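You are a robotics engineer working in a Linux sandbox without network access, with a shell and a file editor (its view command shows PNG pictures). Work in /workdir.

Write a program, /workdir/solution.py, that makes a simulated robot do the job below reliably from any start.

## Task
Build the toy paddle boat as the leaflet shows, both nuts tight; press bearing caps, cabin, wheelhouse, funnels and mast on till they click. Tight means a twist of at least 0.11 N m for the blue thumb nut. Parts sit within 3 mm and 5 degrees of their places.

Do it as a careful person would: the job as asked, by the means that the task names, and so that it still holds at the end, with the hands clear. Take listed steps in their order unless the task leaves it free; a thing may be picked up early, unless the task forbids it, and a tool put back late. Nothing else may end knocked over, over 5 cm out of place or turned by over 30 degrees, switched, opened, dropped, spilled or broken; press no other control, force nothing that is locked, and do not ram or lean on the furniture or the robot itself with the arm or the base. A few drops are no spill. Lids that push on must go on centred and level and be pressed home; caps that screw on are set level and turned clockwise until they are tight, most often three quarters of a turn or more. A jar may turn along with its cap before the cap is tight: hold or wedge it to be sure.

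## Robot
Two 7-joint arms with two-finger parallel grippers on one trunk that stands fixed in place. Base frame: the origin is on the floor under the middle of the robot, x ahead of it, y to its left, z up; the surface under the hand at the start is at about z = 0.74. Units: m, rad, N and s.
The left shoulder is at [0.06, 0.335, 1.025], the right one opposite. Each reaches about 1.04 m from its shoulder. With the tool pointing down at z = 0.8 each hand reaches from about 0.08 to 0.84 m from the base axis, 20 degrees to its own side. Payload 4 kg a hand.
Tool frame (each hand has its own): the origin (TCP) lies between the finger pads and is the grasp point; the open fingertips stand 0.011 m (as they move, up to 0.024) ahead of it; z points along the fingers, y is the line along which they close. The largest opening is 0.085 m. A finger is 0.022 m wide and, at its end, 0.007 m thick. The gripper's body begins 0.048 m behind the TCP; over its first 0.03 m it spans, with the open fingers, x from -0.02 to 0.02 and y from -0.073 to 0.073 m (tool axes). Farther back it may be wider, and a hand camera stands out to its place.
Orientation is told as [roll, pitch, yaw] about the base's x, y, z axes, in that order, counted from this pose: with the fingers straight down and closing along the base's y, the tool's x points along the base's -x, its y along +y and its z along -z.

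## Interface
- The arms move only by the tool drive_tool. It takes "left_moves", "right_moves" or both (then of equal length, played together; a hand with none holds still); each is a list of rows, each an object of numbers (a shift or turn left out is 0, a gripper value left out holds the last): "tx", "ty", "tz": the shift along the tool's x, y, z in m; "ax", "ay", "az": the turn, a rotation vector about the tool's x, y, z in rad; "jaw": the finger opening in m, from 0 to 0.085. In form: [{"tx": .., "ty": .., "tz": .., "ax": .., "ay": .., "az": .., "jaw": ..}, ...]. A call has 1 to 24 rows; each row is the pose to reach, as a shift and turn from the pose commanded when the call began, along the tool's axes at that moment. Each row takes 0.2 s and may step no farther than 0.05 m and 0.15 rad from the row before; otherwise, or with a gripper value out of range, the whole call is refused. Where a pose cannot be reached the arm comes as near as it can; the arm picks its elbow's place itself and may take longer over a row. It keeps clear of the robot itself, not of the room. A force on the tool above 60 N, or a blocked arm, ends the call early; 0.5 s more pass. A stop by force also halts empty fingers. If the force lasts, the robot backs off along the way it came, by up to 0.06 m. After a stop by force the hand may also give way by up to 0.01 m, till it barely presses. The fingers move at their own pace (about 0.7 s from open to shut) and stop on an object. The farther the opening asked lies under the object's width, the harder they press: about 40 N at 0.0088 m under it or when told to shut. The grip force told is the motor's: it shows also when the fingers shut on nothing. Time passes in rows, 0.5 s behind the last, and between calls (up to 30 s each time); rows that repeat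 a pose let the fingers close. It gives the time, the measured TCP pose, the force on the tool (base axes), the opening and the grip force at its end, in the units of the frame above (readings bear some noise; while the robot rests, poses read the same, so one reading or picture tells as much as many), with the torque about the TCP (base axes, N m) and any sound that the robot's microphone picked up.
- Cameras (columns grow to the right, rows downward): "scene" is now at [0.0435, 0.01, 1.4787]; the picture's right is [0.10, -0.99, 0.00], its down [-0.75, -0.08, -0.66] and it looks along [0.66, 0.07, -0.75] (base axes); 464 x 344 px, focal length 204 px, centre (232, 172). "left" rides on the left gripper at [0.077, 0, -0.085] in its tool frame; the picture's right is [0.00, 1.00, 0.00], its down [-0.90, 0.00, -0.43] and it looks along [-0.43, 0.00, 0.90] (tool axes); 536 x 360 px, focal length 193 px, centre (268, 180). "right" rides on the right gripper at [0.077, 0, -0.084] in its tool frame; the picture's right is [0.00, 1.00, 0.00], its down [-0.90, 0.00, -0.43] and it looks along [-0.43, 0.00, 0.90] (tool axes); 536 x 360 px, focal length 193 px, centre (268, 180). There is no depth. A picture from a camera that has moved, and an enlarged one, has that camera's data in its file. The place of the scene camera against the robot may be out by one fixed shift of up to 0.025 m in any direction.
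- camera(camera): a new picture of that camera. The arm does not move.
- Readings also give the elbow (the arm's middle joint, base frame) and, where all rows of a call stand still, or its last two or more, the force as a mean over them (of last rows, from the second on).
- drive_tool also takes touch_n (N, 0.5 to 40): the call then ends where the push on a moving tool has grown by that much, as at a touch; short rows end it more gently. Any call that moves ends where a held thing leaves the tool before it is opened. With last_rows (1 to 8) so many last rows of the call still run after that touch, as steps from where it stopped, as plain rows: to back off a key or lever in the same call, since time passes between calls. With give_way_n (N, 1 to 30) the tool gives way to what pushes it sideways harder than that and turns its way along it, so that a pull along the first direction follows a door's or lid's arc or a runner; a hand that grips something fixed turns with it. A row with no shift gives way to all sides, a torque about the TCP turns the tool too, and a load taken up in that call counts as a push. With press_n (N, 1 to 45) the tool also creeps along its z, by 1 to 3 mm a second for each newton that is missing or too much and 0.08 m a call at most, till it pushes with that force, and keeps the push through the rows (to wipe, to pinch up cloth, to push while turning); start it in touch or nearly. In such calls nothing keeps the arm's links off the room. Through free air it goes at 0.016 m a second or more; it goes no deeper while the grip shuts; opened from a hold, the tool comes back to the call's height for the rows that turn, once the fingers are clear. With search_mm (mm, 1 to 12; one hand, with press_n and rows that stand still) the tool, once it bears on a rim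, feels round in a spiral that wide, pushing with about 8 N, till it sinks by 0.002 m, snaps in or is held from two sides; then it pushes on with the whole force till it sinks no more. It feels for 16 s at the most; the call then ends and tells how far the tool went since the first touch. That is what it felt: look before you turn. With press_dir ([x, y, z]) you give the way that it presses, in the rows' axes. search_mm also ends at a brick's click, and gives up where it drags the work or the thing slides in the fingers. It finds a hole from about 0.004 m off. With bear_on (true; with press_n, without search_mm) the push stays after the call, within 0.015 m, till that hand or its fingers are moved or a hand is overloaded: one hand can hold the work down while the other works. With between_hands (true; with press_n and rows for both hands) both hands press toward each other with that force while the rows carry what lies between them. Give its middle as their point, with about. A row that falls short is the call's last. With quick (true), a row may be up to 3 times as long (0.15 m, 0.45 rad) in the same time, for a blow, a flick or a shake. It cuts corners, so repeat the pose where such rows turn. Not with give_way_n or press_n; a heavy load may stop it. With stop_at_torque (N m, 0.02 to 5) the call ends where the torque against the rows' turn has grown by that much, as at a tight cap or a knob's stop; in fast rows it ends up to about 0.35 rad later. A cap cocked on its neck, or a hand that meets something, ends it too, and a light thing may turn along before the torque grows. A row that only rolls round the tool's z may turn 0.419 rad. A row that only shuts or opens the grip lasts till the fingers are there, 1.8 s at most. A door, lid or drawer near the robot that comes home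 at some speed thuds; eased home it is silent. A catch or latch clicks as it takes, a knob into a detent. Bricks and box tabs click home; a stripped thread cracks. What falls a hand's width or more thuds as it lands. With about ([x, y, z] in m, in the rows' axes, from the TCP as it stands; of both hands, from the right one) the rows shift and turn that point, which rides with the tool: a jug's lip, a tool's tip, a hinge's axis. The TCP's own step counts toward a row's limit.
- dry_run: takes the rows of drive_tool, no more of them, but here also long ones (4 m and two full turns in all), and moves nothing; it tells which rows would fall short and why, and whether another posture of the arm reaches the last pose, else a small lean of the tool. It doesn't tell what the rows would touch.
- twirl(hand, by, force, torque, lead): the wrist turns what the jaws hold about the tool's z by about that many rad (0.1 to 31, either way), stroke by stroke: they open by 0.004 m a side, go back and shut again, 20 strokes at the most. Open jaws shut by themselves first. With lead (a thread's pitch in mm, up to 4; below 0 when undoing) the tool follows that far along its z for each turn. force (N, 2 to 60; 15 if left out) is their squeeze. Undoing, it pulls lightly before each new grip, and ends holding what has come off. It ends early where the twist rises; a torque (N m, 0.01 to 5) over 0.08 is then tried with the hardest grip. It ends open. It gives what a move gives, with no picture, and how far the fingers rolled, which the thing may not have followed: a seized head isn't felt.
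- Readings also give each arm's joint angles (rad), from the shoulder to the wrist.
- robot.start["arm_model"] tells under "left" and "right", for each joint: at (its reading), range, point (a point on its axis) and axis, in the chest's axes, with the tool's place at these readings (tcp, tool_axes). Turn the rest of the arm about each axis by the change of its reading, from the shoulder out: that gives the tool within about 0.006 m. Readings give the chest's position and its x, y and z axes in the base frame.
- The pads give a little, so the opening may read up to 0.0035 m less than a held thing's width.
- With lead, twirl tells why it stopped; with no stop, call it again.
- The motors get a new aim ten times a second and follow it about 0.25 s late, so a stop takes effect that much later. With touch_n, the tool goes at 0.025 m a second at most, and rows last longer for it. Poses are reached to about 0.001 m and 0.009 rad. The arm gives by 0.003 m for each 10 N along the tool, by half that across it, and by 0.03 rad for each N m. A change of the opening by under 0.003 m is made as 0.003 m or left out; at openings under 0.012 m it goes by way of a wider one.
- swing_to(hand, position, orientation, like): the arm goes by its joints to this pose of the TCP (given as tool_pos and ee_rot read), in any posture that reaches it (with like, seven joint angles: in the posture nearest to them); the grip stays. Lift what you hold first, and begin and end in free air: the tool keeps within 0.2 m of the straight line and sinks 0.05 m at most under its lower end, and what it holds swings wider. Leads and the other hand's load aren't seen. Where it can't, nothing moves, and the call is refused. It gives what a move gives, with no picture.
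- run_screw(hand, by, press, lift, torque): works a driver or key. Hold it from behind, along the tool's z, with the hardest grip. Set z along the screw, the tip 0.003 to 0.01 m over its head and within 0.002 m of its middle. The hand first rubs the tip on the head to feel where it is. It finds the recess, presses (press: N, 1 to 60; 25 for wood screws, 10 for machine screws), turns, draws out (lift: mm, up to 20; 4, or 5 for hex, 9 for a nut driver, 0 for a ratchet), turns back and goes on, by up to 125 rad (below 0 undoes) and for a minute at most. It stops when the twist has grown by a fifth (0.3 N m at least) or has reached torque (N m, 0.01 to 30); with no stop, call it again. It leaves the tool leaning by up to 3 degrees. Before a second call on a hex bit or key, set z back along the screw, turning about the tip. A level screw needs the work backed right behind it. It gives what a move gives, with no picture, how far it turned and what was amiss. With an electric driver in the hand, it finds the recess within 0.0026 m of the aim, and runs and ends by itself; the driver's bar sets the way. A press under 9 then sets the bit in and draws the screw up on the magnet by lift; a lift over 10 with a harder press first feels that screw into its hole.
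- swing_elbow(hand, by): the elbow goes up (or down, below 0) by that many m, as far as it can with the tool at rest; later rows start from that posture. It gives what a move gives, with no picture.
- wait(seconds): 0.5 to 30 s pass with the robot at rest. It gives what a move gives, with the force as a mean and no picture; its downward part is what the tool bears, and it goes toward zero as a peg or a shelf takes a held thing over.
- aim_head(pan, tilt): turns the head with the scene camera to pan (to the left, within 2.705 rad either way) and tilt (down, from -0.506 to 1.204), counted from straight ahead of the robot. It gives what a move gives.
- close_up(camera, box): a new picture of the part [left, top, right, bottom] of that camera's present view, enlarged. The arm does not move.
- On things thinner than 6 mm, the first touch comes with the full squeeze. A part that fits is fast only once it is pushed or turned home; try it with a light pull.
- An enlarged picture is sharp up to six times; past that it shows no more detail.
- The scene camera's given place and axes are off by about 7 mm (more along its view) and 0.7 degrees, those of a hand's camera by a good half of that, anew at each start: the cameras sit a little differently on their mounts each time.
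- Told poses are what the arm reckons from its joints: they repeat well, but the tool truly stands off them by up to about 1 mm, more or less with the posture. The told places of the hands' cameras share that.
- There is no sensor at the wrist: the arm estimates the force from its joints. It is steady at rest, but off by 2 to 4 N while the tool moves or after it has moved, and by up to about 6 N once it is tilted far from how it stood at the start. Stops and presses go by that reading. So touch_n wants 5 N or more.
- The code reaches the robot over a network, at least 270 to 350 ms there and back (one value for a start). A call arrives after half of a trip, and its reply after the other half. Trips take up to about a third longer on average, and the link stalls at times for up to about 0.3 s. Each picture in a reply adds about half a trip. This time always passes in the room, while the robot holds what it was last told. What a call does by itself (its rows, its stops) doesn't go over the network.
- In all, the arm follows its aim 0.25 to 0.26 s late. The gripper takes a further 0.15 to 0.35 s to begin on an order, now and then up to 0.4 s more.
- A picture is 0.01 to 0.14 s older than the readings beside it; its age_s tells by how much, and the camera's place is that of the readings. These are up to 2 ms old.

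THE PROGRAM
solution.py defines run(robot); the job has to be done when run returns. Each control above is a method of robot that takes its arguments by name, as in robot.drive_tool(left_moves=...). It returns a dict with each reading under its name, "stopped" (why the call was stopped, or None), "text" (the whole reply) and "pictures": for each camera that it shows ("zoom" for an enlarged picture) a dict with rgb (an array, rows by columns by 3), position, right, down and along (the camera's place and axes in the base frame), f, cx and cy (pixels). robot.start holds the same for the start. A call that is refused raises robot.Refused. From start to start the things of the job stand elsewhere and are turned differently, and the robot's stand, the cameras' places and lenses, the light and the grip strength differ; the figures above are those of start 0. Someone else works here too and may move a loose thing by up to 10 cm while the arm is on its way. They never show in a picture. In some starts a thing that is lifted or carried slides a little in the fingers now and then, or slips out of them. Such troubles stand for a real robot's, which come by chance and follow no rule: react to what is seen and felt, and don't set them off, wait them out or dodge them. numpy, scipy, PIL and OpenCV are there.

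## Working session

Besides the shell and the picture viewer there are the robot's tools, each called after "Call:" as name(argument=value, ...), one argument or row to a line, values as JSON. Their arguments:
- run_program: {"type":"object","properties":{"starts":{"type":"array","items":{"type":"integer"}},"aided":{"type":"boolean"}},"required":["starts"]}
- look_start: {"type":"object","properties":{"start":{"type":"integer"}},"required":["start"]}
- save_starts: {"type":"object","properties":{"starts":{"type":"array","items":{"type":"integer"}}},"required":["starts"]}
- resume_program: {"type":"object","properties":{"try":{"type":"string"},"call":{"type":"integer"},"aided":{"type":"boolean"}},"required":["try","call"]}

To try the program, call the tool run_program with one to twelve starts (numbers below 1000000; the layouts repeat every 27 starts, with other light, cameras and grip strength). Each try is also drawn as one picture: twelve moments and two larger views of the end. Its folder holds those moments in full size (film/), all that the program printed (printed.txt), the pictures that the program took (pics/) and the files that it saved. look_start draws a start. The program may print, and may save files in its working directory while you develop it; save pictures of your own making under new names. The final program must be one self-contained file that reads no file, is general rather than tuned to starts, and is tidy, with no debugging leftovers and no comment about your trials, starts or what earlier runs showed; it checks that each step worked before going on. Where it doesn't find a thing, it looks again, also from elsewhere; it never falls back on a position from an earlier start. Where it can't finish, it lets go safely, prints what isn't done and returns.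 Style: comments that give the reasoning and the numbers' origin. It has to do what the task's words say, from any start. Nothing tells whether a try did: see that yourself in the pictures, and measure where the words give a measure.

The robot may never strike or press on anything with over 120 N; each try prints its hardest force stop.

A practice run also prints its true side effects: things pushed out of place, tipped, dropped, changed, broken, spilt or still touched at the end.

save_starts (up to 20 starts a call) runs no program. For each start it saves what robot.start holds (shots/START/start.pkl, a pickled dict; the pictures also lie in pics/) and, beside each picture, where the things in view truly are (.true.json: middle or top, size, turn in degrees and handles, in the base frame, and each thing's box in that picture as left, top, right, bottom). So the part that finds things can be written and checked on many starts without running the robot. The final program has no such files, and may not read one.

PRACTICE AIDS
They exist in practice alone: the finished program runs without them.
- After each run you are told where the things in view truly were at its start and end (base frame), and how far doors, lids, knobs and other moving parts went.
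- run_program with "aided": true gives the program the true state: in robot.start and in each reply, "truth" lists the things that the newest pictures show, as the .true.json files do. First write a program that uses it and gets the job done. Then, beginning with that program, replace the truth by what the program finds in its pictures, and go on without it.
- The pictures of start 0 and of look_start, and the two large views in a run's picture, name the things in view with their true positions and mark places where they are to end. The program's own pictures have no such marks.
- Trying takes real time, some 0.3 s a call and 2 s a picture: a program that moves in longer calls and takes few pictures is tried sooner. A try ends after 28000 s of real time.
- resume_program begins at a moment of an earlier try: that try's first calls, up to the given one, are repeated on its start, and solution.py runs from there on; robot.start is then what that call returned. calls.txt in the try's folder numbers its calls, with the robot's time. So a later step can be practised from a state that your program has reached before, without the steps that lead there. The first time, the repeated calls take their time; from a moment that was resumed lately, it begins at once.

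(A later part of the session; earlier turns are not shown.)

View /workdir/runs/042_start21/film.png

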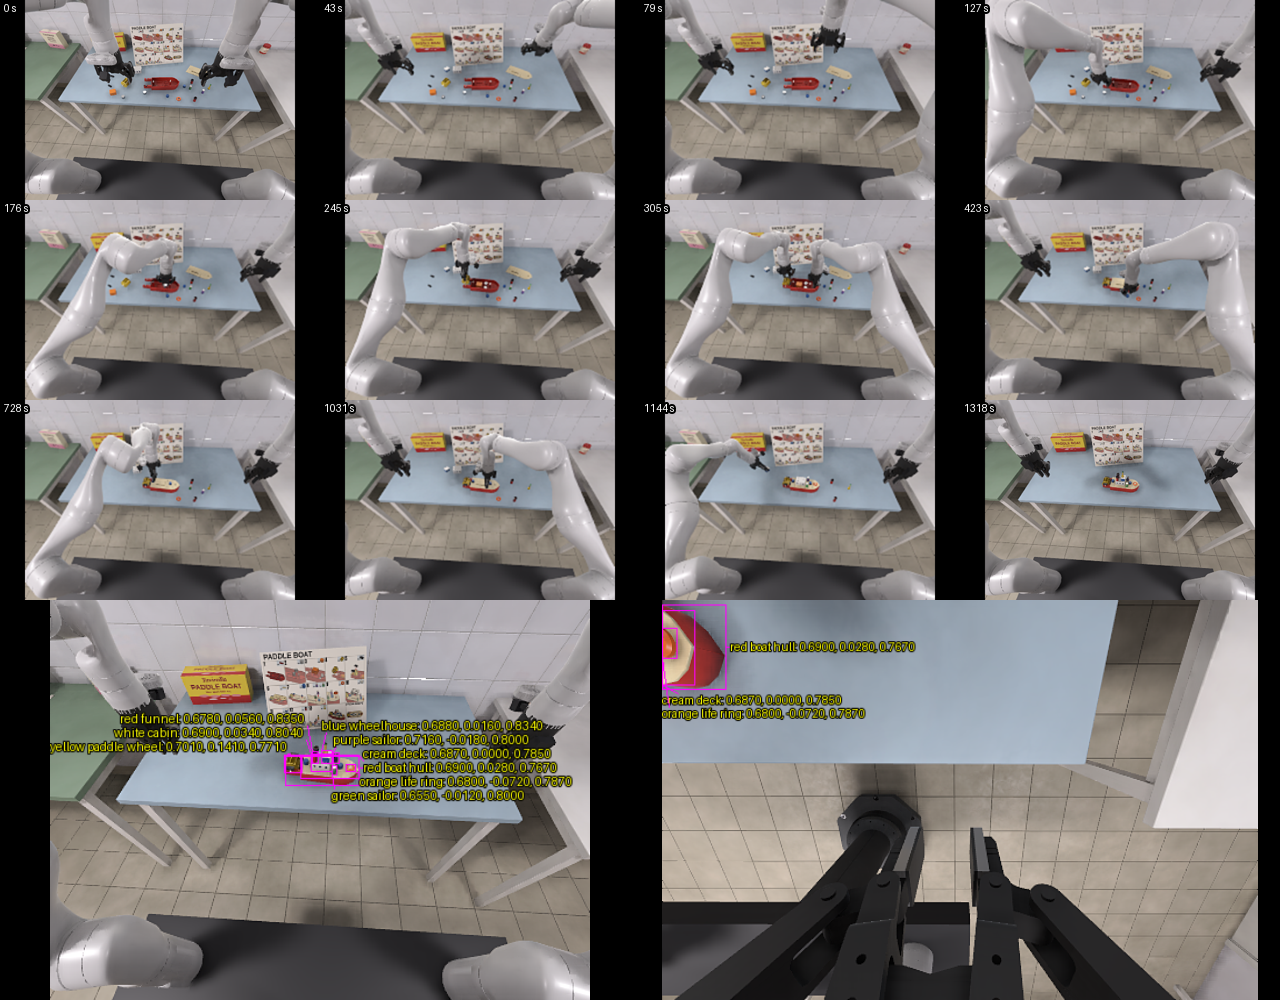

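```bash
cd /workdir && for s in 21 23 26 1001 1015; do python3 -c "
import cv2;im=cv2.imread('runs/042_start$s/film.png');print(im.shape)
import glob;print(cv2.imread(sorted(glob.glob('runs/042_start$s/film/*.png'))[-1]).shape)"; done; grep -n "def tighten" -A75 solution.py
```

```text
(1000, 1280, 3)
(400, 640, 3)
(1000, 1280, 3)
(400, 640, 3)
(1000, 1280, 3)
(400, 640, 3)
(1000, 1280, 3)
(400, 640, 3)
(1000, 1280, 3)
(400, 640, 3)
1859:    def tighten(self, step):
1860-        """Run a nut down with the hand on its side of the boat while the other one holds the boat."""
1861-        self.shift_boat()
1862-        place, grip = self.place_of(step), GRIPS["nut"][0]
1863-        side = (self.boat.T @ place)[1, 3] - apply(self.boat.T, (np.mean(STUDS), 0, 0))[1]
1864-        hand = self.hands[int(side < 0)]
1865-
1866-        def stance(at):
1867-            # The strokes run clockwise from here, so the camera stays on the side away from the other hand.
1868-            T = grip_pose(grip, hand.outward(flat(*at)) + 1.05 + 1.3 * hand.sign)
1869-            return shifted(T, at)
1870-
1871-        self.use(hand)
1872-        self.travel(hand, self.over_boat(hand, stance((self.boat.T @ place)[:3, 3])), jaw=40)
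1873-        self.locate_boat(hand)
1874-        T = stance((self.boat.T @ place)[:3, 3])
1875-        spots = [(-92, -28), (-92, 28)] if place[0, 3] > 0 else [(70, -24), (70, 24), (91, 0)]
1876-        self.hold_boat(self.other(hand), [(x, y, RIM + DECK_TOP) for x, y in spots],
1877-                       [T @ pose((0, 0, -up), (0, 0, roll)) for roll in np.linspace(0, 2.7, 7) for up in (0, 30)])
1878-        for _ in range(8):
1879-            hand.move(shifted(T, (0, 0, 20)), jaw=grip.width + 10)
1880-            picture = hand.look(apply(self.boat.T @ place, grid((22, 22), (22, 22), (20, 20))))
1881-            nut = self.locate_fitted(hand, picture, "nut", shifted(place, (0, 0, max(self.thread_left, 0))),
1882-                                     (1.5, 1.5, 0.3, 0.004, 0.004, 0))
1883-            T = stance(nut.at)
1884-            if hand.creep(T, 7, step=4):
1885-                raise Trouble("the fingers met something on their way down to the nut")
1886-            reply = self.robot.twirl(hand=hand.side, by=15, force=15, torque=TIGHT, lead=PITCH)
1887-            hand.read(reply)
1888-            self.thread_left -= PITCH * reply["fingers rolled"] / (2 * np.pi)
1889-            hand.move(shifted(hand.T, (0, 0, 20)))
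1890-            # Tight only if a fresh grip can't turn it on, and only at the end of the thread.
1891-            if "rose" in str(reply["stopped"]) and reply["fingers rolled"] < 0.3:
1892-                if self.thread_left > 1.5:
1893-                    raise Trouble("the nut jams before it is down")
1894-                self.unhold(self.other(hand))
1895-                return
1896-        raise Trouble("the nut does not get tight")
1897-
1898-    # ------------------------------------------------------------ fallen and boxed-in parts
1899-
1900-    def look_round(self, kind, place):
1901-        """The part of this kind that lies any way round near a place, or None."""
1902-        def stations(hand, tilt):
1903-            # The tool keeps its attitude, so that the camera's errors are the same in all four views.
1904-            heading = flat(place[0], place[1], TABLE_Z + 280, hand.outward(flat(*place)))
1905-            T = tool_pose((0, 0, 0), yaw_of(heading), tilt)
1906-            eyes = apply(heading, [(-120, 0, 0), (0, 105, 0), (70, 0, 0), (0, -105, 0)])
1907-            poses = [shifted(T, eye - (T @ hand.mount)[:3, 3]) for eye in eyes]
1908-            return hand, [P for P in poses if hand.spare_reach(P) > 10 and hand.manages(P)
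1909-                          and clearance(P, 85, self.table.leaflet.points, 20) > 15]
1910-
1911-        nearer = sorted(self.hands, key=lambda hand: norm(hand.shoulder - place))
1912-        choices = [stations(hand, tilt) for hand, tilt in product(nearer, (0.3, 0.15, 0.45, 0.6))]
1913-        hand, poses = max(choices, key=lambda choice: len(choice[1]))
1914-        if len(poses) < 2:
1915-            return None
1916-        self.use(hand)
1917-        reach = 30 + norm(SHAPES[kind].cloud - SHAPES[kind].middle).max()
1918-        heats = []
1919-        for T in poses:
1920-            self.travel(hand, T, jaw=85)
1921-            picture = hand.look(place + grid((reach, reach), (reach, reach)))
1922-            hiders = self.hiders(hand, picture) + [self.table.leaflet.body]
1923-            heats.append((picture, oddness(picture, kind, self.table.things, hiders)))
1924-        middle = odd_middle(heats, place)
1925-        thing = sight(kind, middle, [(p, self.table.blockers(p, middle, self.table.things)) for p, _ in heats])
1926-        # A half-hidden part scores down to 0.15; what scores as much by chance hangs in the air.
1927-        points = thing.points
1928-        rests = points[:, 2].min() < TABLE_Z + 1 or cKDTree(self.table.points()).query(points)[0].min() < 4
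1929-        return thing if rests and thing.score > 0.6 * Table.SURE else None
1930-
1931-    def relocate(self, plan, T):
1932-        """Carry out one of plan_rescues' plans; gives the part as it is seen at its new place."""
1933-        hand, thing = plan.hand, plan.thing
1934-        self.use(hand)
```

```bash
cd /workdir && python3 - <<'E'
import cv2,numpy as np
ims=[]
for s in (23,26,1001,1015):
    im=cv2.imread(f'runs/042_start{s}/film.png')[600:1000,0:640]
    cv2.putText(im,str(s),(4,20),0,.7,(0,255,255),2)
    ims.append(im)
cv2.imwrite('view/a.png',np.vstack([np.hstack(ims[:2]),np.hstack(ims[2:])]))
E
for s in 25 1012; do echo == $s; cat runs/042_start$s/printed.txt | head -60; done; sed -n 285,345p runs/042_start25/calls.txt | cut -c1-220; ls runs/042_start25/pics | tail -80 | head -60
```

```text
== 25
Trouble with the nut: the fingers met something on their way down to the nut.
Trouble with the nut: the fingers met something on their way down to the nut.
The boat is built.
== 1012
Trouble with the nut: the fingers met something on their way down to the nut.
The boat is built.
285 742.9 s close_up
286 746.2 s drive_tool
287 746.5 s close_up
288 755.6 s drive_tool
289 757.2 s drive_tool
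290 759.4 s drive_tool
291 761.4 s drive_tool
292 763.2 s drive_tool
293 763.6 s close_up
294 765.7 s drive_tool
295 827.5 s twirl
296 828.8 s drive_tool
297 833.5 s drive_tool
298 833.9 s close_up
299 836.5 s drive_tool
300 838.0 s drive_tool
301 839.6 s drive_tool
302 841.8 s drive_tool
303 843.2 s drive_tool
304 845.4 s drive_tool
305 846.7 s drive_tool
306 851.7 s drive_tool
307 855.3 s drive_tool
308 857.5 s drive_tool
309 857.9 s camera
310 858.4 s close_up
311 859.8 s close_up
312 865.8 s drive_tool
313 866.1 s camera
314 866.6 s close_up
315 867.8 s close_up
316 871.8 s drive_tool
317 874.8 s drive_tool
318 875.2 s camera
319 875.7 s close_up
320 878.2 s close_up
321 878.9 s close_up
322 881.5 s close_up
323 885.4 s drive_tool
324 889.6 s drive_tool
325 890.0 s close_up
326 898.0 s drive_tool
327 899.4 s drive_tool
328 901.7 s drive_tool
329 903.7 s drive_tool
330 905.4 s drive_tool
331 905.8 s close_up
332 908.1 s drive_tool
333 971.5 s twirl
334 972.8 s drive_tool
335 977.4 s drive_tool
336 977.7 s close_up
337 980.4 s drive_tool
338 981.8 s drive_tool
339 983.5 s drive_tool
340 984.9 s drive_tool
341 986.4 s drive_tool
342 987.8 s drive_tool
343 989.1 s drive_tool
344 993.4 s drive_tool
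345 997.6 s drive_tool
462_zoom.json
462_zoom.png
465_zoom.json
465_zoom.png
468_zoom.json
468_zoom.png
474_zoom.json
474_zoom.png
477_zoom.json
477_zoom.png
478_zoom.json
478_zoom.png
483_zoom.json
483_zoom.png
487_zoom.json
487_zoom.png
490_zoom.json
490_zoom.png
496_zoom.json
496_zoom.png
500_zoom.json
500_zoom.png
501_zoom.json
501_zoom.png
505_zoom.json
505_zoom.png
508_zoom.json
508_zoom.png
511_zoom.json
511_zoom.png
525_zoom.json
525_zoom.png
540_zoom.json
540_zoom.png
542_zoom.json
542_zoom.png
544_zoom.json
544_zoom.png
546_zoom.json
546_zoom.png
551_zoom.json
551_zoom.png
552_zoom.json
552_zoom.png
556_zoom.json
556_zoom.png
559_zoom.json
559_zoom.png
562_zoom.json
562_zoom.png
573_zoom.json
573_zoom.png
574_zoom.json
574_zoom.png
578_zoom.json
578_zoom.png
581_zoom.json
581_zoom.png
584_zoom.json
584_zoom.png
```

View /workdir/view/a.png

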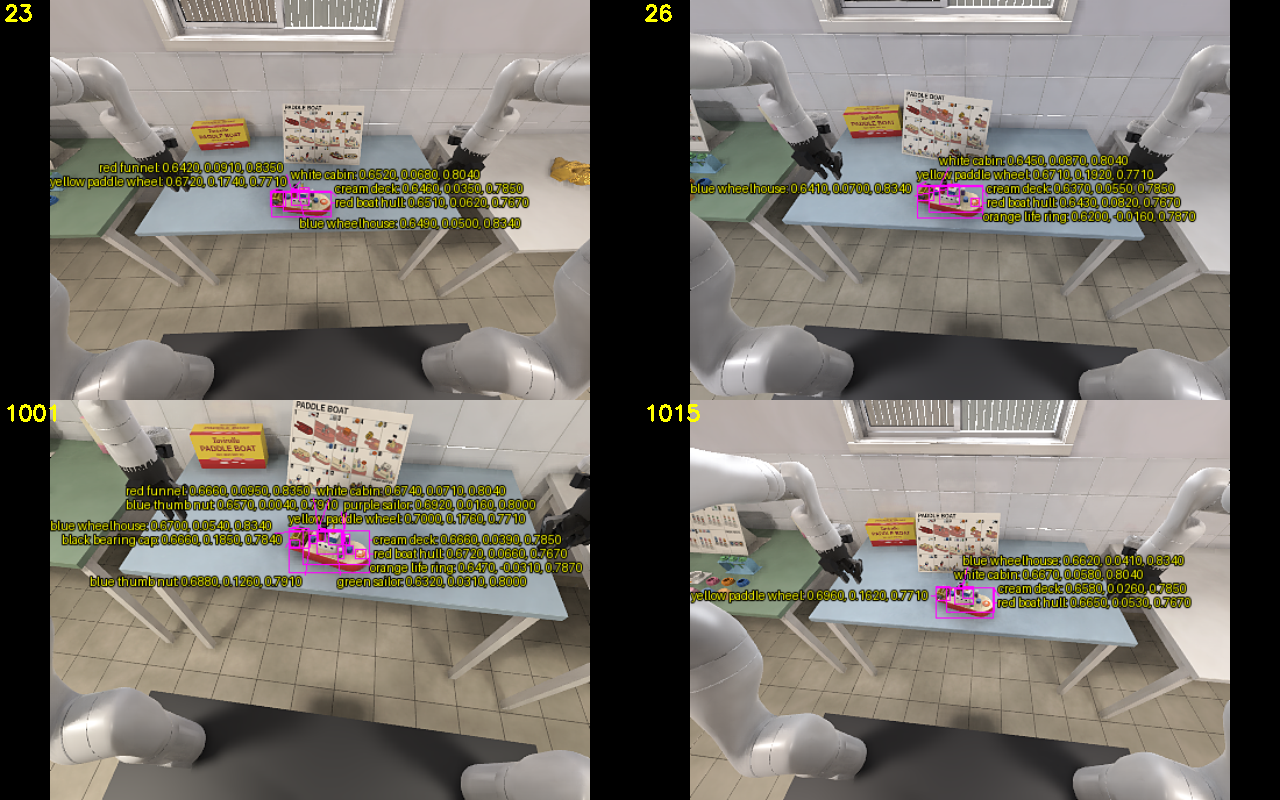

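```bash
cd /workdir && ls runs/042_start25/pics | grep -E "^(29[0-9]|33[0-9])_" ; grep -n "def creep" -A28 solution.py; grep -n "def locate_fitted" -A30 solution.py; grep -n "def grasp" -A60 solution.py; grep -n '"nut"' solution.py; cat tools/res.sh tools/mk.sh
```

```text
294_zoom.json
294_zoom.png
331_zoom.json
331_zoom.png
338_zoom.json
338_zoom.png
1107:    def creep(self, T, force, step=1.5):
1108-        """Ease straight to T; True if the tool touched something before it got there."""
1109-        poses = self.line(T, step)
1110-        while poses:
1111-            self.drive(poses[:22] + [T] * (len(poses) <= 22), touch_n=force)
1112-            if self.stopped:
1113-                return True
1114-            poses = poses[22:]
1115-        return False
1116-
1117-    def set_jaw(self, width):
1118-        aim = self.aim
1119-        self.drive([aim] * 3, width)
1120-        self.aim = aim
1121-
1122-    def press(self, force, rows=6, **options):
1123-        """Push down with this force.
1124-
1125-        An outstretched arm that is pushed straight down slides outwards, so the push leans in.
1126-        """
1127-        way = unit(-UP - self.LEAN * unit((self.at - self.shoulder) * (1, 1, 0)))
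1128-        self.drive([self.aim] * rows, press_n=force, press_dir=(way @ self.aim[:3, :3]).tolist(), **options)
1129-
1130-    def look(self, points=None, most=6.0):
1131-        """A picture; with points, the largest close-up that holds them all."""
1132-        if points is None:
1133-            data = self.robot.camera(camera=self.side)["pictures"][self.side]
1134-        else:
1135-            q = apply(inv(self.T @ self.mount), points)
1559:    def locate_fitted(self, hand, picture, kind, place, spread):
1560-        """Fit one of the boat's parts in a picture, starting from its place on the boat."""
1561-        rest = Shape()
1562-        for other, T in self.fitted:
1563-            if other != kind or norm(T[:3, 3] - place[:3, 3]) > 10:
1564-                rest.add(SHAPES[other], self.boat.T @ T, solids_only=True)
1565-        blockers = self.hiders(hand, picture) + [rest]
1566-        guess = Guess(self.boat.T @ place, spread[:5] + (spread[5] if KINDS[kind].period else 1e-4,))
1567-        start = hunt(SHAPES[kind], [guess.T], grid(*((2 * s, 0.7) for s in spread[:3])), picture, blockers, 0.7)
1568-        seen = refine(SHAPES[kind], guess, picture, blockers, start)
1569-        return seen
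1570-
1571-    # ------------------------------------------------------------ moving
1572-
1573-    def park(self, hand):
1574-        T = tool_pose((520, 430 * hand.sign, 1010), 0, 0.1)
1575-        if hand.joints[5] < 0:      # the wrist has turned over; only a swing by the joints brings it back
1576-            hand.move(shifted(hand.T, (min(0, 560 - hand.at[0]), 0, max(0, T[2, 3] - hand.at[2]))))
1577-            hand.swing(T)
1578-        elif hand.at[1] * hand.sign < 420 or hand.at[0] > 540:
1579-            self.travel(hand, T)
1580-
1581-    def use(self, hand):
1582-        """Get the other hand out of this one's way."""
1583-        self.park(self.other(hand))
1584-
1585-    def travel(self, hand, T, jaw=None):
1586-        """Go up, over whatever stands on the way, and down to T."""
1587-        points, leaflet = self.table.points(), self.table.leaflet.points
1588-        for detour in (False, True):
1589-            # The detour leads upright past the near side, clear of the leaflet and easy on the wrist.
1660:    def grasp(self, plan):
1661-        """From over a thing, come down and close the fingers on it."""
1662-        hand, thing, grip = plan.hand, plan.thing, plan.grip
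1663-        T = thing.T @ plan.take
1664-        hand.tried.append(T)
1665-        points = self.table.points()
1666-        top = points[norm(points[:, :2] - T[:2, 3]) < grip.width / 2 + 30, 2].max()
1667-        hand.move(shifted(T, (0, 0, max(top + 5 - hand_points(T, grip.width)[:, 2].min(), 5))), plan.opening)
1668-        # On top of a part the fingers would stop 8 mm short or more; a later touch is the table's.
1669-        if hand.creep(T, 7, step=4) and hand.at[2] > T[2, 3] + 6:
1670-            raise Trouble(f"the fingers met something on their way down to the {thing.kind}")
1671-        hand.set_jaw(max(grip.width - grip.give - 11, 0))
1672-        if not -3 - grip.give < hand.width - grip.width < 2 or hand.squeeze < 8:
1673-            raise Trouble(f"the fingers did not close on the {thing.kind}")
1674-
1675-    def lift_off(self, plan):
1676-        """Grasp a part, which from then on goes with the hand."""
1677-        hand, thing = plan.hand, plan.thing
1678-        self.grasp(plan)
1679-        self.table.things.remove(thing)
1680-        held = inv(hand.T) @ thing.T
1681-        held[1, 3] = inv(plan.take)[1, 3]       # the jaws centre it; the table still tells its height
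1682-        hand.load, hand.home = Thing(thing.kind, thing.shape, held), hand.T
1683-
1684-    def take(self, kind, goal):
1685-        """Pick up a part of this kind so that it can be set at the goal; gives the hand."""
1686-        for _ in range(8):
1687-            things = self.find(kind)
1688-            plans = [plan_move(self.hands, thing, goal(), self.table) for thing in things]
1689-            plan = min(filter(None, plans), key=lambda p: p.cost, default=None)
1690-            if not plan:
1691-                self.bring_out(things[0])
1692-                continue
1693-            hand, thing = plan.hand, plan.thing
1694-            self.use(hand)
1695-            self.travel(hand, shifted(thing.T @ plan.take, (0, 0, 70)), jaw=max(plan.opening, 60))
1696-            if not self.inspect(hand, thing):
1697-                continue
1698-            self.lift_off(plan)
1699-            hand.tried.append(goal() @ plan.put)
1700-            load, eye = apply(hand.T, hand.load.points), (hand.T @ hand.mount)[:3, 3]
1701-            if np.any([t.body.hides(load[::5], eye) for t in self.table.things], 0).mean() > 0.3:
1702-                hand.move(self.over_boat(hand, hand.T))     # a neighbour hides it down here
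1703-            self.measure_load(hand, hand.look(self.near_load(hand)), lifted=False)
1704-            # From here on the part counts as held the way it is to be put down.
1705-            hand.load.T = hand.load.T @ plan.take @ inv(plan.put)
1706-            return hand
1707-        raise Trouble(f"the {kind} can't be taken")
1708-
1709-    def near_load(self, hand, room=7):
1710-        points = apply(hand.T, hand.load.points)
1711-        return np.vstack([points + room, points - room])
1712-
1713-    def measure_load(self, hand, picture, lifted):
1714-        """Fit the held part's pose. Till it is lifted, the table keeps it level and tells its height."""
1715-        load = hand.load
1716-        axes = flat(yaw=yaw_of(hand.T))[:3, :3]     # along the heading, the jaws and the vertical
1717-        spin = (0.004 if lifted else 0.015) if KINDS[load.kind].period else 1e-4
1718-        T = hand.T @ load.T
1719-        blockers = self.table.blockers(picture, T[:3, 3], self.table.things)
1720-        spread = (0.2, 0.15, 0.6) if lifted else (1.0, 0.4, 0.15)
334:    "nut": Shape().turned([(0, 0), (10.7, 0), (10.7, 12.7), (9.6, 16.7), (0, 18)], BLUE).socket(3.4),
600:    "nut": Kind(2, BLUE, 12, 20, 0, 4),
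1188:    "nut": [Grip(21.6, ROUND, (0, 0, 9), 4)],
1284:    "nut": [Pinch(1, 21.6, (0, 0, 9)), Pinch(2, 18.0, (0, 0, 9))],
1450:    Step("nut", "deck", flat(STUDS[0], 0, DECK_TOP), 12.5, "screw"),
1451:    Step("nut", "deck", flat(STUDS[1], 0, DECK_TOP), 12.5, "screw"),
1862:        place, grip = self.place_of(step), GRIPS["nut"][0]
1881:            nut = self.locate_fitted(hand, picture, "nut", shifted(place, (0, 0, max(self.thread_left, 0))),
#!/bin/bash
# res.sh RUN CALL exp.py : development build that resumes from a checkpoint
cd /workdir; cat src/[0-9]*.py $3 dev/harness.py > solution.py
echo "STATE='$(base64 -w0 runs/$1/ck_$2.pkl)';BASE=$2" >> solution.py; python3 -m py_compile solution.py
#!/bin/bash
# mk.sh [experiment.py]: development build of solution.py
cd /workdir; cat src/[0-9]*.py "$@" dev/harness.py > solution.py; python3 -m py_compile solution.py
```

```bash
cd /workdir && python3 - <<'E'
import cv2,numpy as np
ims=[]
for s,c in ((25,293),(25,298),(25,331),(25,336),(1012,299)):
    im=cv2.imread(f'runs/042_start{s}/pics/{c}_zoom.png')
    if im is None: print(s,c,'none');continue
    im=cv2.resize(im,(520,400));cv2.putText(im,f'{s} {c}',(4,20),0,.7,(0,255,255),2)
    ims.append(im)
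while len(ims)%3: ims.append(ims[0]*0)
cv2.imwrite('view/a.png',np.vstack([np.hstack(ims[i:i+3]) for i in range(0,len(ims),3)]))
E
```

```text
25 293 none
25 298 none
25 336 none
1012 299 none[ WARN:0@0.007] global loadsave.cpp:275 findDecoder imread_('runs/042_start25/pics/293_zoom.png'): can't open/read file: check file path/integrity
[ WARN:0@0.007] global loadsave.cpp:275 findDecoder imread_('runs/042_start25/pics/298_zoom.png'): can't open/read file: check file path/integrity
[ WARN:0@0.017] global loadsave.cpp:275 findDecoder imread_('runs/042_start25/pics/336_zoom.png'): can't open/read file: check file path/integrity
[ WARN:0@0.017] global loadsave.cpp:275 findDecoder imread_('runs/042_start1012/pics/299_zoom.png'): can't open/read file: check file path/integrity
```

View /workdir/view/a.png

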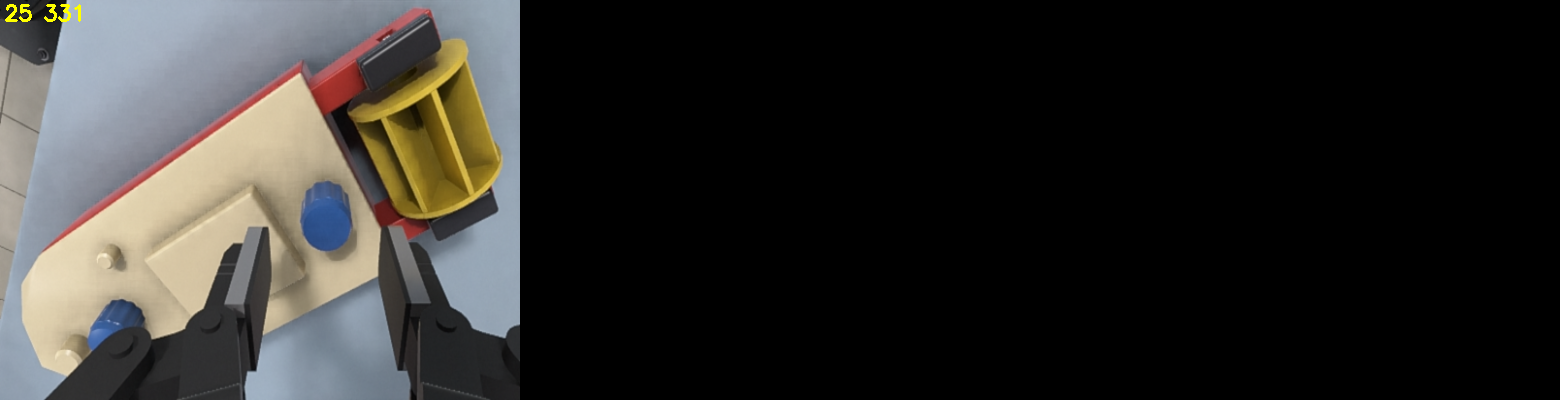

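```bash
cd /workdir && cat > solution.py <<'E'
def run(robot):
    print(robot.start["text"])
    import numpy as np
    r = robot.camera(camera="left")
    r = robot.camera(camera="right")
    r = robot.wait(seconds=0.5)
    print(r["text"])
E
ls runs/042_start25/pics | grep png | tr '\n' ' '; sed -n 1040,1106p /tmp/final_v9.py; sed -n 1810,1858p /tmp/final_v9.py
```

```text
000_left.png 000_right.png 000_scene.png 004_zoom.png 006_zoom.png 007_zoom.png 010_zoom.png 012_left.png 016_zoom.png 018_zoom.png 019_zoom.png 022_zoom.png 025_right.png 031_left.png 032_zoom.png 033_zoom.png 036_left.png 037_zoom.png 038_zoom.png 043_right.png 044_zoom.png 045_zoom.png 047_zoom.png 048_zoom.png 052_zoom.png 061_zoom.png 065_zoom.png 068_zoom.png 071_zoom.png 072_zoom.png 077_zoom.png 080_zoom.png 084_zoom.png 091_zoom.png 094_zoom.png 095_zoom.png 100_zoom.png 104_zoom.png 107_zoom.png 114_zoom.png 117_zoom.png 118_zoom.png 123_zoom.png 126_zoom.png 130_zoom.png 136_zoom.png 140_zoom.png 141_zoom.png 145_zoom.png 149_zoom.png 152_zoom.png 159_zoom.png 162_zoom.png 163_zoom.png 168_zoom.png 171_zoom.png 180_zoom.png 197_zoom.png 198_zoom.png 203_zoom.png 207_zoom.png 216_zoom.png 230_zoom.png 231_zoom.png 236_zoom.png 239_zoom.png 242_zoom.png 249_zoom.png 253_zoom.png 254_zoom.png 259_zoom.png 262_zoom.png 265_zoom.png 271_zoom.png 275_zoom.png 281_zoom.png 288_zoom.png 294_zoom.png 300_zoom.png 312_zoom.png 313_zoom.png 317_zoom.png 320_zoom.png 323_zoom.png 329_zoom.png 331_zoom.png 338_zoom.png 344_zoom.png 355_left.png 356_zoom.png 357_zoom.png 359_left.png 360_zoom.png 361_zoom.png 365_right.png 366_zoom.png 367_zoom.png 368_zoom.png 369_zoom.png 372_zoom.png 378_zoom.png 384_zoom.png 395_left.png 396_zoom.png 397_zoom.png 399_left.png 400_zoom.png 401_zoom.png 404_right.png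 405_zoom.png 406_zoom.png 408_zoom.png 409_zoom.png 412_zoom.png 418_zoom.png 425_zoom.png 436_zoom.png 437_zoom.png 441_zoom.png 445_zoom.png 448_zoom.png 454_zoom.png 457_zoom.png 458_zoom.png 462_zoom.png 465_zoom.png 468_zoom.png 474_zoom.png 477_zoom.png 478_zoom.png 483_zoom.png 487_zoom.png 490_zoom.png 496_zoom.png 500_zoom.png 501_zoom.png 505_zoom.png 508_zoom.png 511_zoom.png 525_zoom.png 540_zoom.png 542_zoom.png 544_zoom.png 546_zoom.png 551_zoom.png 552_zoom.png 556_zoom.png 559_zoom.png 562_zoom.png 573_zoom.png 574_zoom.png 578_zoom.png 581_zoom.png 584_zoom.png 595_zoom.png 596_zoom.png 600_zoom.png 603_zoom.png 606_zoom.png 618_zoom.png 619_zoom.png 623_zoom.png 626_zoom.png 629_zoom.png         """Whether T keeps the joints off their stops and the wrist off its straight pose, where it turns over."""
        twist, bend, roll = self.wrist_angles(T)
        return 0 < self.spare_reach(T) < 400 and abs(twist) < 1.7 and 0.2 < bend < 1.95 and abs(roll) < 2.7

    def within_reach(self, T):
        """T, drawn back level towards the shoulder as far as the arm needs."""
        back = unit((self.shoulder - T[:3, 3]) * (1, 1, 0))
        return next((P for P in (shifted(T, d * back) for d in range(0, 200, 3)) if self.spare_reach(P) > 6), T)

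    def outward(self, T):
        """The heading from the shoulder to T: with the camera that way the last joint is mid-range."""
        return np.arctan2(*(T[:3, 3] - self.shoulder)[1::-1])

    def drive(self, poses, jaw=None, **options):
        """One drive_tool call through these poses."""
        rows = []
        for T in poses:
            step = inv(self.aim) @ T
            values = np.r_[step[:3, 3] / 1000, turn_of(step)]
            rows.append(dict(zip(("tx", "ty", "tz", "ax", "ay", "az"), values.tolist())))
            if jaw is not None:
                rows[-1]["jaw"] = float(np.clip(jaw, 0, 85)) / 1000
        self.read(self.robot.drive_tool(**{self.side + "_moves": rows}, **options))
        # Rows count from the commanded pose, which isn't told. The tool lands within some 0.4 mm
        # of it, so after a plain move the last row tells more about it than the reading does.
        miss = inv(poses[-1]) @ self.T
        if not self.stopped and "press_n" not in options and norm(miss[:3, 3]) < 1.8 and norm(turn_of(miss)) < 0.012:
            self.aim = poses[-1] @ pose(0.4 * miss[:3, 3], 0.4 * turn_of(miss))

    def line(self, T, step, start=None):
        """Poses along the straight way to T, step (mm) and at most 0.14 rad apart.

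        The wrist rolls whichever way round keeps its last joint off the stop.
        """
        start = self.aim if start is None else start
        way = inv(start) @ T
        quat = Rotation.from_matrix(way[:3, :3]).as_quat()
        roll = wrap(2 * np.arctan2(quat[2], quat[3]))
        lean = turn_of(way @ pose(turn=(0, 0, -roll)))
        if abs(self.roll_sign * self.joints[6] + roll - self.wrist_angles(T)[2]) > np.pi and abs(roll) > 0.5:
            roll -= 2 * np.pi * np.sign(roll)
        count = int(np.ceil(max(norm(way[:3, 3]) / step, np.hypot(roll, norm(lean)) / 0.14, 1)))
        return [start @ pose(way[:3, 3] * s, lean * s) @ pose(turn=(0, 0, roll * s))
                for s in np.arange(1, count + 1) / count]

    def move(self, T, jaw=None, step=40.0):
        """Go straight to T; raises Trouble if the tool does not get there."""
        for _ in range(8):
            start, poses = self.T, self.line(T, step)
            self.drive(poses[:20] + [T] * (len(poses) <= 20), jaw)
            if self.stopped:
                raise Trouble(f"the {self.side} hand was stopped: {self.stopped}")
            if norm(self.at - T[:3, 3]) < 2.5 and norm(turn_of(inv(self.T) @ T)) < 0.02:
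                return
            if norm(self.at - start[:3, 3]) < 1 and norm(turn_of(inv(self.T) @ start)) < 0.005:
                break       # it is held up, and each further try would only press harder
        raise Trouble(f"the {self.side} hand can't reach {np.round(T[:3, 3])}")

    def swing(self, T):
        """Go to T by the joints, into the plain posture with the elbow up."""
        angles = Rotation.from_matrix(T[:3, :3] @ np.diag([-1, 1, -1])).as_euler("xyz")
        self.read(self.robot.swing_to(hand=self.side, position=(T[:3, 3] / 1000).tolist(),
                                      orientation=angles.tolist(), like=[0, 0.4, 0, 1.5, 0, 1.1, 0]))

    def rise(self, height):
        self.move(self.within_reach(shifted(self.T, (0, 0, height))))

            seen = self.locate_fitted(hand, hand.look(apply(T, SHAPES[kind].cloud * 1.3)), kind, place,
                                      (1.5, 1.5, 1.0, 0.02, 0.02, 0.02))
            # One view is good to some 3 mm; off its peg or pocket a part is 5 mm high or more.
            if seen.support > 0.5 and np.abs(seen.at - T[:3, 3]).max() < 4.5:
                return
            hand.move(self.over_boat(hand, hand.T))
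            self.locate_boat(hand)
        raise Trouble(f"the {kind} doesn't lie in its place")

    def fit(self, step):
        """Bring a part, put it in its place, and press it home if it is one that clicks."""
        if len(self.fitted) == 1:
            self.shift_boat()
        place = self.place_of(step)
        hand = self.take(step.kind, lambda: self.boat.T @ place)
        holder = None

        def view(height, back=0):
            T = shifted(self.boat.T @ place @ inv(hand.load.T), (0, 0, height))
            return shifted(T, -back * unit(T[:3, 0] * (1, 1, 0)))

        back = 90 if step.kind == "deck" else 0     # the deck hides the hull unless it is held back
        self.travel(hand, self.over_boat(hand, view(0, back)))
        self.locate_boat(hand)
        hand.move(self.over_boat(hand, view(0, back)))
        if step.kind == "cap":      # the stern's arms overhang, so a push on them would tip the hull
            holder = self.other(hand)
            self.hold_boat(holder, [(68, 0, FLOOR)], [view(0), hand.T])
        for _ in range(3):
            hand.move(view(step.travel + 22, back))
            seated = self.aim(hand, step)
            if self.lower(hand, step, seated) and (step.fit != "click" or self.press_home(hand, seated)):
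                break
            hand.move(self.over_boat(hand, shifted(hand.T, (0, 0, seated[2, 3] - hand.at[2]))))
            hand.move(self.over_boat(hand, view(0, back)))
            self.locate_boat(hand)
        else:
            raise Trouble(f"the {step.kind} doesn't go into its place")
        self.boat.T = shifted(self.boat.T, (hand.at - seated[:3, 3]) * (1, 1, 0))     # it went along with the part
        self.let_go(hand)
        if holder:
            self.unhold(holder)
        if step.fit != "click":     # a click has told already
            self.thread_left = REST[step.fit]
            self.confirm(hand, step.kind, shifted(place, (0, 0, self.thread_left)))
        self.fitted.append((step.kind, place))
        self.table.left[step.kind] -= 1
        self.boat.shape = self.table.shapes["hull"] = Shape().add(self.boat.shape).add(SHAPES[step.kind], place)
```

Call:
resume_program(
  try="042_start25",
  call=299,
)

```text
start 25: the program ran to its end; ended at 839 s after 3 calls; force stops 0; side effects: boat deck is still touched; picture: runs/043_start25/film.png
truly, at the start (base frame, m): red boat hull middle [0.737, 0.077, 0.767], turned -119.0 degrees; steel ballast weight middle [0.575, 0.202, 0.75], turned -79.0 degrees; steel ballast weight middle [0.609, 0.296, 0.75], turned -105.0 degrees; orange float block middle [0.627, 0.406, 0.754], turned -58.0 degrees; yellow paddle wheel middle [0.711, 0.301, 0.766], turned -81.0 degrees; cream deck middle [0.851, -0.195, 0.747], turned -68.0 degrees; green sailor middle [0.674, -0.204, 0.758], turned -108.0 degrees; purple sailor middle [0.56, -0.14, 0.758], turned -59.0 degrees; orange life ring middle [0.611, -0.109, 0.745], turned -87.0 degrees; black bearing cap middle [0.566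, 0.322, 0.746], turned -67.0 degrees; blue thumb nut middle [0.577, -0.026, 0.749], turned -102.0 degrees; blue thumb nut middle [0.668, -0.1, 0.749], turned -127.0 degrees; white cabin middle [0.816, 0.309, 0.761], turned -74.0 degrees; blue wheelhouse middle [0.897, 0.338, 0.757], turned -133.0 degrees; red funnel middle [0.569, -0.206, 0.759], turned -99.0 degrees; red funnel middle [0.728, -0.331, 0.759], turned -128.0 degrees
truly, at the end (base frame, m): red boat hull middle [0.639, 0.129, 0.767], turned -120.0 degrees; yellow paddle wheel middle [0.696, 0.228, 0.771], turned 61.0 degrees; cream deck middle [0.626, 0.105, 0.785], turned -119.0 degrees; green sailor middle [0.674, -0.204, 0.758], turned -108.0 degrees; purple sailor middle [0.56, -0.14, 0.758], turned -59.0 degrees; orange life ring middle [0.611, -0.109, 0.745], turned -87.0 degrees; black bearing cap middle [0.665, 0.245, 0.784], turned -119.0 degrees; black bearing cap middle [0.726, 0.21, 0.784], turned -120.0 degrees; blue thumb nut middle [0.607, 0.073, 0.791], turned -21.0 degrees; blue thumb nut middle [0.67, 0.182, 0.795], turned 170.0 degrees; white cabin middle [0.816, 0.309, 0.761], turned -74.0 degrees; red funnel middle [0.569, -0.206, 0.759], turned -99.0 degrees; red funnel middle [0.728, -0.331, 0.759], turned -128.0 degrees; yellow mast middle [0.591, -0.371, 0.763], turned -91.0 degrees; boat leaflet middle [1.066, 0.087, 0.873], turned -93.0 degrees
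time_s: 836.5
left_tool_pos: [0.6705, 0.1818, 0.8146]
left_ee_rot: [-0.003, -0.003, -1.037]
left_contact_force: [0.6, 2.1, 1.3]
left_torque: [-0.08, 0.17, -0.05]
left_width: 0.0328
left_grasp_force: 0.0
left_joint angles: [0.442, 0.997, 0.48, 1.075, -0.442, 1.164, -2.084]
left_elbow: [0.384, 0.1841, 1.2511]
right_tool_pos: [0.6078, 0.0168, 0.8076]
right_ee_rot: [0.016, 0.614, -1.815]
right_contact_force: [-0.9, -0.4, 19.9]
right_still pressing with: 20
right_torque: [-0.02, -0.15, 0.19]
right_width: 0.0
right_grasp_force: 30.1
right_joint angles: [0.016, 0.962, -0.564, 1.531, -0.162, 0.386, 1.182]
right_elbow: [0.403, -0.331, 1.268]
left joints allow a turn about the tool's z of: [5.934, -1.222]
chest position: [-0.0004, 0.0001, 1.0249]
chest axes: [[1.0, 0.0, 0.0004], [0.0, 1.0, 0.0], [-0.0004, 0.0, 1.0]]
head pan, tilt: [-0.049, 0.801]
stopped in row 7 (left hand): the force on the tool changed by as much as was asked; the commanded pose now lies on the row's line, as far along as the tool got
time_s: 838.9
left_tool_pos: [0.6706, 0.1816, 0.8149]
left_ee_rot: [-0.002, -0.003, -1.037]
left_contact_force: [0.3, 1.8, 1.2]
left_mean force: [0.39, 1.75, 1.28]
left_torque: [-0.1, 0.14, -0.04]
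left_width: 0.0328
left_grasp_force: 0.1
left_joint angles: [0.442, 0.997, 0.48, 1.075, -0.442, 1.164, -2.086]
left_elbow: [0.3829, 0.1841, 1.251]
right_tool_pos: [0.6078, 0.0168, 0.8076]
right_ee_rot: [0.016, 0.614, -1.815]
right_contact_force: [-1.0, -0.4, 19.8]
right_mean force: [-0.91, -0.41, 19.75]
right_still pressing with: 20
right_torque: [-0.02, -0.15, 0.2]
right_width: 0.0
right_grasp_force: 29.9
right_joint angles: [0.016, 0.962, -0.564, 1.531, -0.162, 0.386, 1.182]
right_elbow: [0.403, -0.331, 1.268]
chest position: [-0.0004, 0.0001, 1.0249]
chest axes: [[1.0, 0.0, 0.0004], [0.0, 1.0, 0.0], [-0.0004, 0.0, 1.0]]
head pan, tilt: [-0.049, 0.801]
```

```bash
cd /workdir && cp /tmp/final_v9.py solution.py && ls runs/043_start25 runs/043_start25/pics && grep -n "def grip_pose" -A16 solution.py; grep -n "^class Grip\|^Grip\b\|Grip = " -A14 solution.py; grep -n "^DECK_TOP\|^RIM\|^STUDS\|^TABLE_Z\|^REST\|^PITCH\|^TIGHT\|^FLOOR" solution.py; grep -n '"deck": ' -A8 solution.py | head -40; grep -n "def hand_points" -A22 solution.py; grep -n "def tip" -A8 solution.py
```

```text
runs/043_start25:
calls.txt
film
film.png
pics
printed.txt
solution.py

runs/043_start25/pics:
347_left.json
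347_left.png
348_right.json
348_right.png
1207:def grip_pose(grip, turn, tilt=0.0, ahead=0.0):
1208-    """The tool's pose in the part's frame."""
1209-    # The pad's lowest point is on its 4.8 mm corner, 6.2 mm off its middle line.
1210-    tips = 4.8 + (grip.point[2] - grip.low - 4.8 - 6.2 * abs(np.sin(tilt))) / np.cos(tilt)
1211-    T = tool_pose(np.add(grip.point, (ahead * np.cos(turn), ahead * np.sin(turn), 0)), turn, tilt)
1212-    return T @ pose((0, 0, tips - tip_ahead(grip.width)))
1213-
1214-
1215-def clearance(T, width, points, most=10.0):
1216-    """The gap between the hand at T and the nearest of these points."""
1217-    q = apply(inv(T), points)
1218-    boxes = gripper_boxes(width)
1219-    q = q[((q > boxes[:, 0].min(0) - most) & (q < boxes[:, 1].max(0) + most)).all(1)].astype(np.float32)
1220-    for low, high in boxes.astype(np.float32):
1221-        most = norm(np.maximum(np.maximum(low - q, q - high), 0)).min(initial=most)
1222-    return most
1223-
1180:Grip = namedtuple("Grip", "width turns point low ahead give", defaults=[(0.0,), 0.0])
1181-ROUND, ACROSS, ALONG = tuple(np.arange(24) * np.pi / 12), (0.0, np.pi), (np.pi / 2, -np.pi / 2)
1182-GRIPS = {
1183-    "weight": [Grip(24.0, ROUND, (0, 0, 15), 9)],                               # over the 6 mm pocket
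1184-    "float": [Grip(35.7, ACROSS, (0, 0, 20), 12), Grip(41.8, ALONG, (0, 0, 21), 15)],
1185-    "wheel": [Grip(48.4, ACROSS, (0, 0, 47), 41)],                              # over the arms' pegs
1186-    "cap": [Grip(29.8, ALONG, (0, 0, 7), 2.5, (-4.5, 4.5))],                    # off-centre, to miss the wheel
1187-    "deck": [Grip(61.9, ALONG, (BLOCK_X, 0, 9), 4.8), Grip(45.9, ACROSS, (BLOCK_X + 8, 0, 9), 4.8)],
1188-    "nut": [Grip(21.6, ROUND, (0, 0, 9), 4)],
1189-    "purple sailor": [Grip(17.4, ROUND, (0, 0, 8), 3)],
1190-    "green sailor": [Grip(17.4, ROUND, (0, 0, 8), 3)],
1191-    "ring": [Grip(34.0, ROUND, (0, 0, 5), 1.7)],
1192-    "cabin": [Grip(51.9, ACROSS, (0, 0, 22), 12), Grip(67.9, ALONG, (0, 0, 27), 21)],
1193-    "wheelhouse": [Grip(37.9, ACROSS, (0, 0, 26), 17), Grip(31.9, ALONG, (1, 0, 26), 17)],      # by its roof
1194-    "funnel": [Grip(20.8, ROUND, (0, 0, 34), 27)],                              # by its band
239:RIM, FLOOR, DECK_TOP, CABIN_TOP = 38.0, 4.0, 3.7, 34.0
240:STUDS = (36.7, -89.7)
584:TABLE_Z = 740.0
1461:REST = {"set": 0.0, "click": 1.5, "screw": 6.0}     # how far over its place a part lies till it is fastened
1462:PITCH = 1.0     # the nuts go down their 6 mm in six turns
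1463:TIGHT = 0.2     # N m: the 0.11 asked for, and a margin for the wrist's estimate
333:    "deck": deck_shape(),
334-    "nut": Shape().turned([(0, 0), (10.7, 0), (10.7, 12.7), (9.6, 16.7), (0, 18)], BLUE).socket(3.4),
335-    "purple sailor": sailor_shape(PURPLE),
336-    "green sailor": sailor_shape(GREEN),
337-    "ring": ring_shape(),
338-    "cabin": cabin_shape(),
339-    "wheelhouse": wheelhouse_shape(),
340-    "funnel": funnel_shape(),
341-    "mast": mast_shape(),
--
593:    "deck": Kind(1, CREAM, 6, 110, 2 * np.pi, 1),
594-    "wheel": Kind(1, YELLOW, 40, 50, np.pi, 2),
595-    "cabin": Kind(1, WHITE, 30, 55, 2 * np.pi, 2),
596-    "float": Kind(1, ORANGE, 22, 40, np.pi, 3),
597-    "ring": Kind(1, ORANGE, 8, 45, 0, 3),
598-    "wheelhouse": Kind(1, WHITE, 27, 32, 2 * np.pi, 3),
599-    "funnel": Kind(2, BLACK, 35, 24, 0, 4),
600-    "nut": Kind(2, BLUE, 12, 20, 0, 4),
601-    "mast": Kind(1, YELLOW, 10, 16, 0, 4),
--
1187:    "deck": [Grip(61.9, ALONG, (BLOCK_X, 0, 9), 4.8), Grip(45.9, ACROSS, (BLOCK_X + 8, 0, 9), 4.8)],
1188-    "nut": [Grip(21.6, ROUND, (0, 0, 9), 4)],
1189-    "purple sailor": [Grip(17.4, ROUND, (0, 0, 8), 3)],
1190-    "green sailor": [Grip(17.4, ROUND, (0, 0, 8), 3)],
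1191-    "ring": [Grip(34.0, ROUND, (0, 0, 5), 1.7)],
1192-    "cabin": [Grip(51.9, ACROSS, (0, 0, 22), 12), Grip(67.9, ALONG, (0, 0, 27), 21)],
1193-    "wheelhouse": [Grip(37.9, ACROSS, (0, 0, 26), 17), Grip(31.9, ALONG, (1, 0, 26), 17)],      # by its roof
1194-    "funnel": [Grip(20.8, ROUND, (0, 0, 34), 27)],                              # by its band
1195-    "mast": [Grip(18.2, ROUND, (0, 0, 5), 1.7)],
--
1200:    "deck": [Grip(45.9, ACROSS, (BLOCK_X, 0, RIM + 9), RIM + 4.8)],
1201-    "cabin": [Grip(51.9, ACROSS, (BLOCK_X, 0, RIM + 31), RIM + 24)],
1202-}
1203-TILTS = (0.0, 0.15, 0.3, 0.45, 0.6)
1204-Plan = namedtuple("Plan", "cost hand thing grip opening take put")      # take, put: the tool against the part
1205-
1206-
1207-def grip_pose(grip, turn, tilt=0.0, ahead=0.0):
1208-    """The tool's pose in the part's frame."""
--
1225:def hand_points(T, width):
1226-    """Points all through the hand at T, for the other hand to keep clear of."""
1227-    share = grid((1, 0.5), (1, 0.5), (1, 0.5)) / 2 + 0.5
1228-    return apply(T, np.vstack([low + share * (high - low) for low, high in gripper_boxes(width)]))
1229-
1230-
1231-def strain(hand, T):
1232-    """How awkward a pose is for an arm; infinite if it is out of its range."""
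1233-    spare = min(hand.spare_reach(T), hand.spare_reach(shifted(T, (0, 0, 70))))
1234-    if spare < 8 or not hand.manages(T):
1235-        return np.inf
1236-    # What may have caused a mishap is not worth trying in just the same way.
1237-    repeats = sum(norm(P[:3, 3] - T[:3, 3]) < 15 and norm(turn_of(inv(P) @ T)) < 0.4 for P in hand.tried)
1238-    return max(0, 60 - spare) / 12 + hand.wrist_angles(T)[2] ** 2 / 2 + 4 * repeats
1239-
1240-
1241-def stance_cost(hand, T, width, points, leaflet):
1242-    """What speaks against coming straight down to T with the jaws this far open."""
1243-    cost = strain(hand, T)
1244-    if np.isfinite(cost):
1245-        points = points[points[:, 2] > hand_points(T, width)[:, 2].min() - 1.0]
1246-        gap = min(clearance(shifted(T, (0, 0, up)), width, points) for up in (0, 20))
1247-        gap = min([gap] + [clearance(shifted(T, (0, 0, up)), width, leaflet, 20) - 8 for up in (0, 70)])
354:def tip_ahead(width):
355-    """How far the fingertips stand ahead of the TCP: they swing on a 36.9 x 43.6 mm link."""
356-    return 10.9 + np.sqrt(36.9 ** 2 + 43.6 ** 2 - (36.9 - (85.4 - width) / 2) ** 2) - 43.6
357-
358-
359-def pads_shape(width):
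360-    """The finger pads in the tool frame: 22 x 37.5 mm with round tips, rubber on a grey plate."""
361-    angle = np.linspace(0, np.pi / 2, 5)
362-    corner = np.column_stack([6.2 + 4.8 * np.cos(angle), 4.8 * np.sin(angle) - 4.8])
```

```bash
cd /workdir && grep -n "def deck_shape" -A16 solution.py; grep -n "^BLOCK_X" solution.py; python3 - <<'E'
import cv2,numpy as np
a=cv2.imread('runs/043_start25/pics/347_left.png');b=cv2.imread('runs/043_start25/pics/348_right.png')
a=cv2.resize(a[60:300,140:400],None,fx=3,fy=3,interpolation=cv2.INTER_CUBIC)
c=cv2.imread('runs/042_start25/pics/344_zoom.png');c=cv2.resize(c,(780,720))
cv2.imwrite('view/a.png',np.hstack([a,c]))
E
```

```text
268:def deck_shape():
269-    s = Shape().prism(PLAN, 0, DECK_TOP, CREAM).prism(rectangle(61.9, 45.9, BLOCK_X), DECK_TOP, 13.6, CREAM)
270-    for x in STUDS:
271-        s.turned([(4.5, DECK_TOP), (3.5, DECK_TOP), (3.5, 2.7)], ANY, x, solid=False)
272-    for y in (-31, 31):
273-        s.peg(3.9, DECK_TOP, 11.8, CREAM, 15.5, y, chamfer=0.8)
274-    return s.peg(7, DECK_TOP, 14.5, CREAM, 72.7, chamfer=0.8)
275-
276-
277-def wheel_shape():
278-    """The wheel lying on its rims; the paddles only hide things, for they may stand at any angle."""
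279-    half = Shape().peg(26.9, 21.5, 24.2, YELLOW).peg(7, 24.2, 27.3, YELLOW).peg(3, 27.3, 39.7, WHITE)
280-    core = Shape().peg(21, 0, 21.5, YELLOW)
281-    core.solids = Shape().peg(26, 0, 21.5, YELLOW).solids
282-    core.edges = core.edges[:0]
283-    half.add(core)
284-    return Shape().add(half, pose((0, 0, 26.6), (np.pi / 2, 0, 0))).add(half, pose((0, 0, 26.6), (-np.pi / 2, 0, 0)))
242:BLOCK_X = -33.6
```

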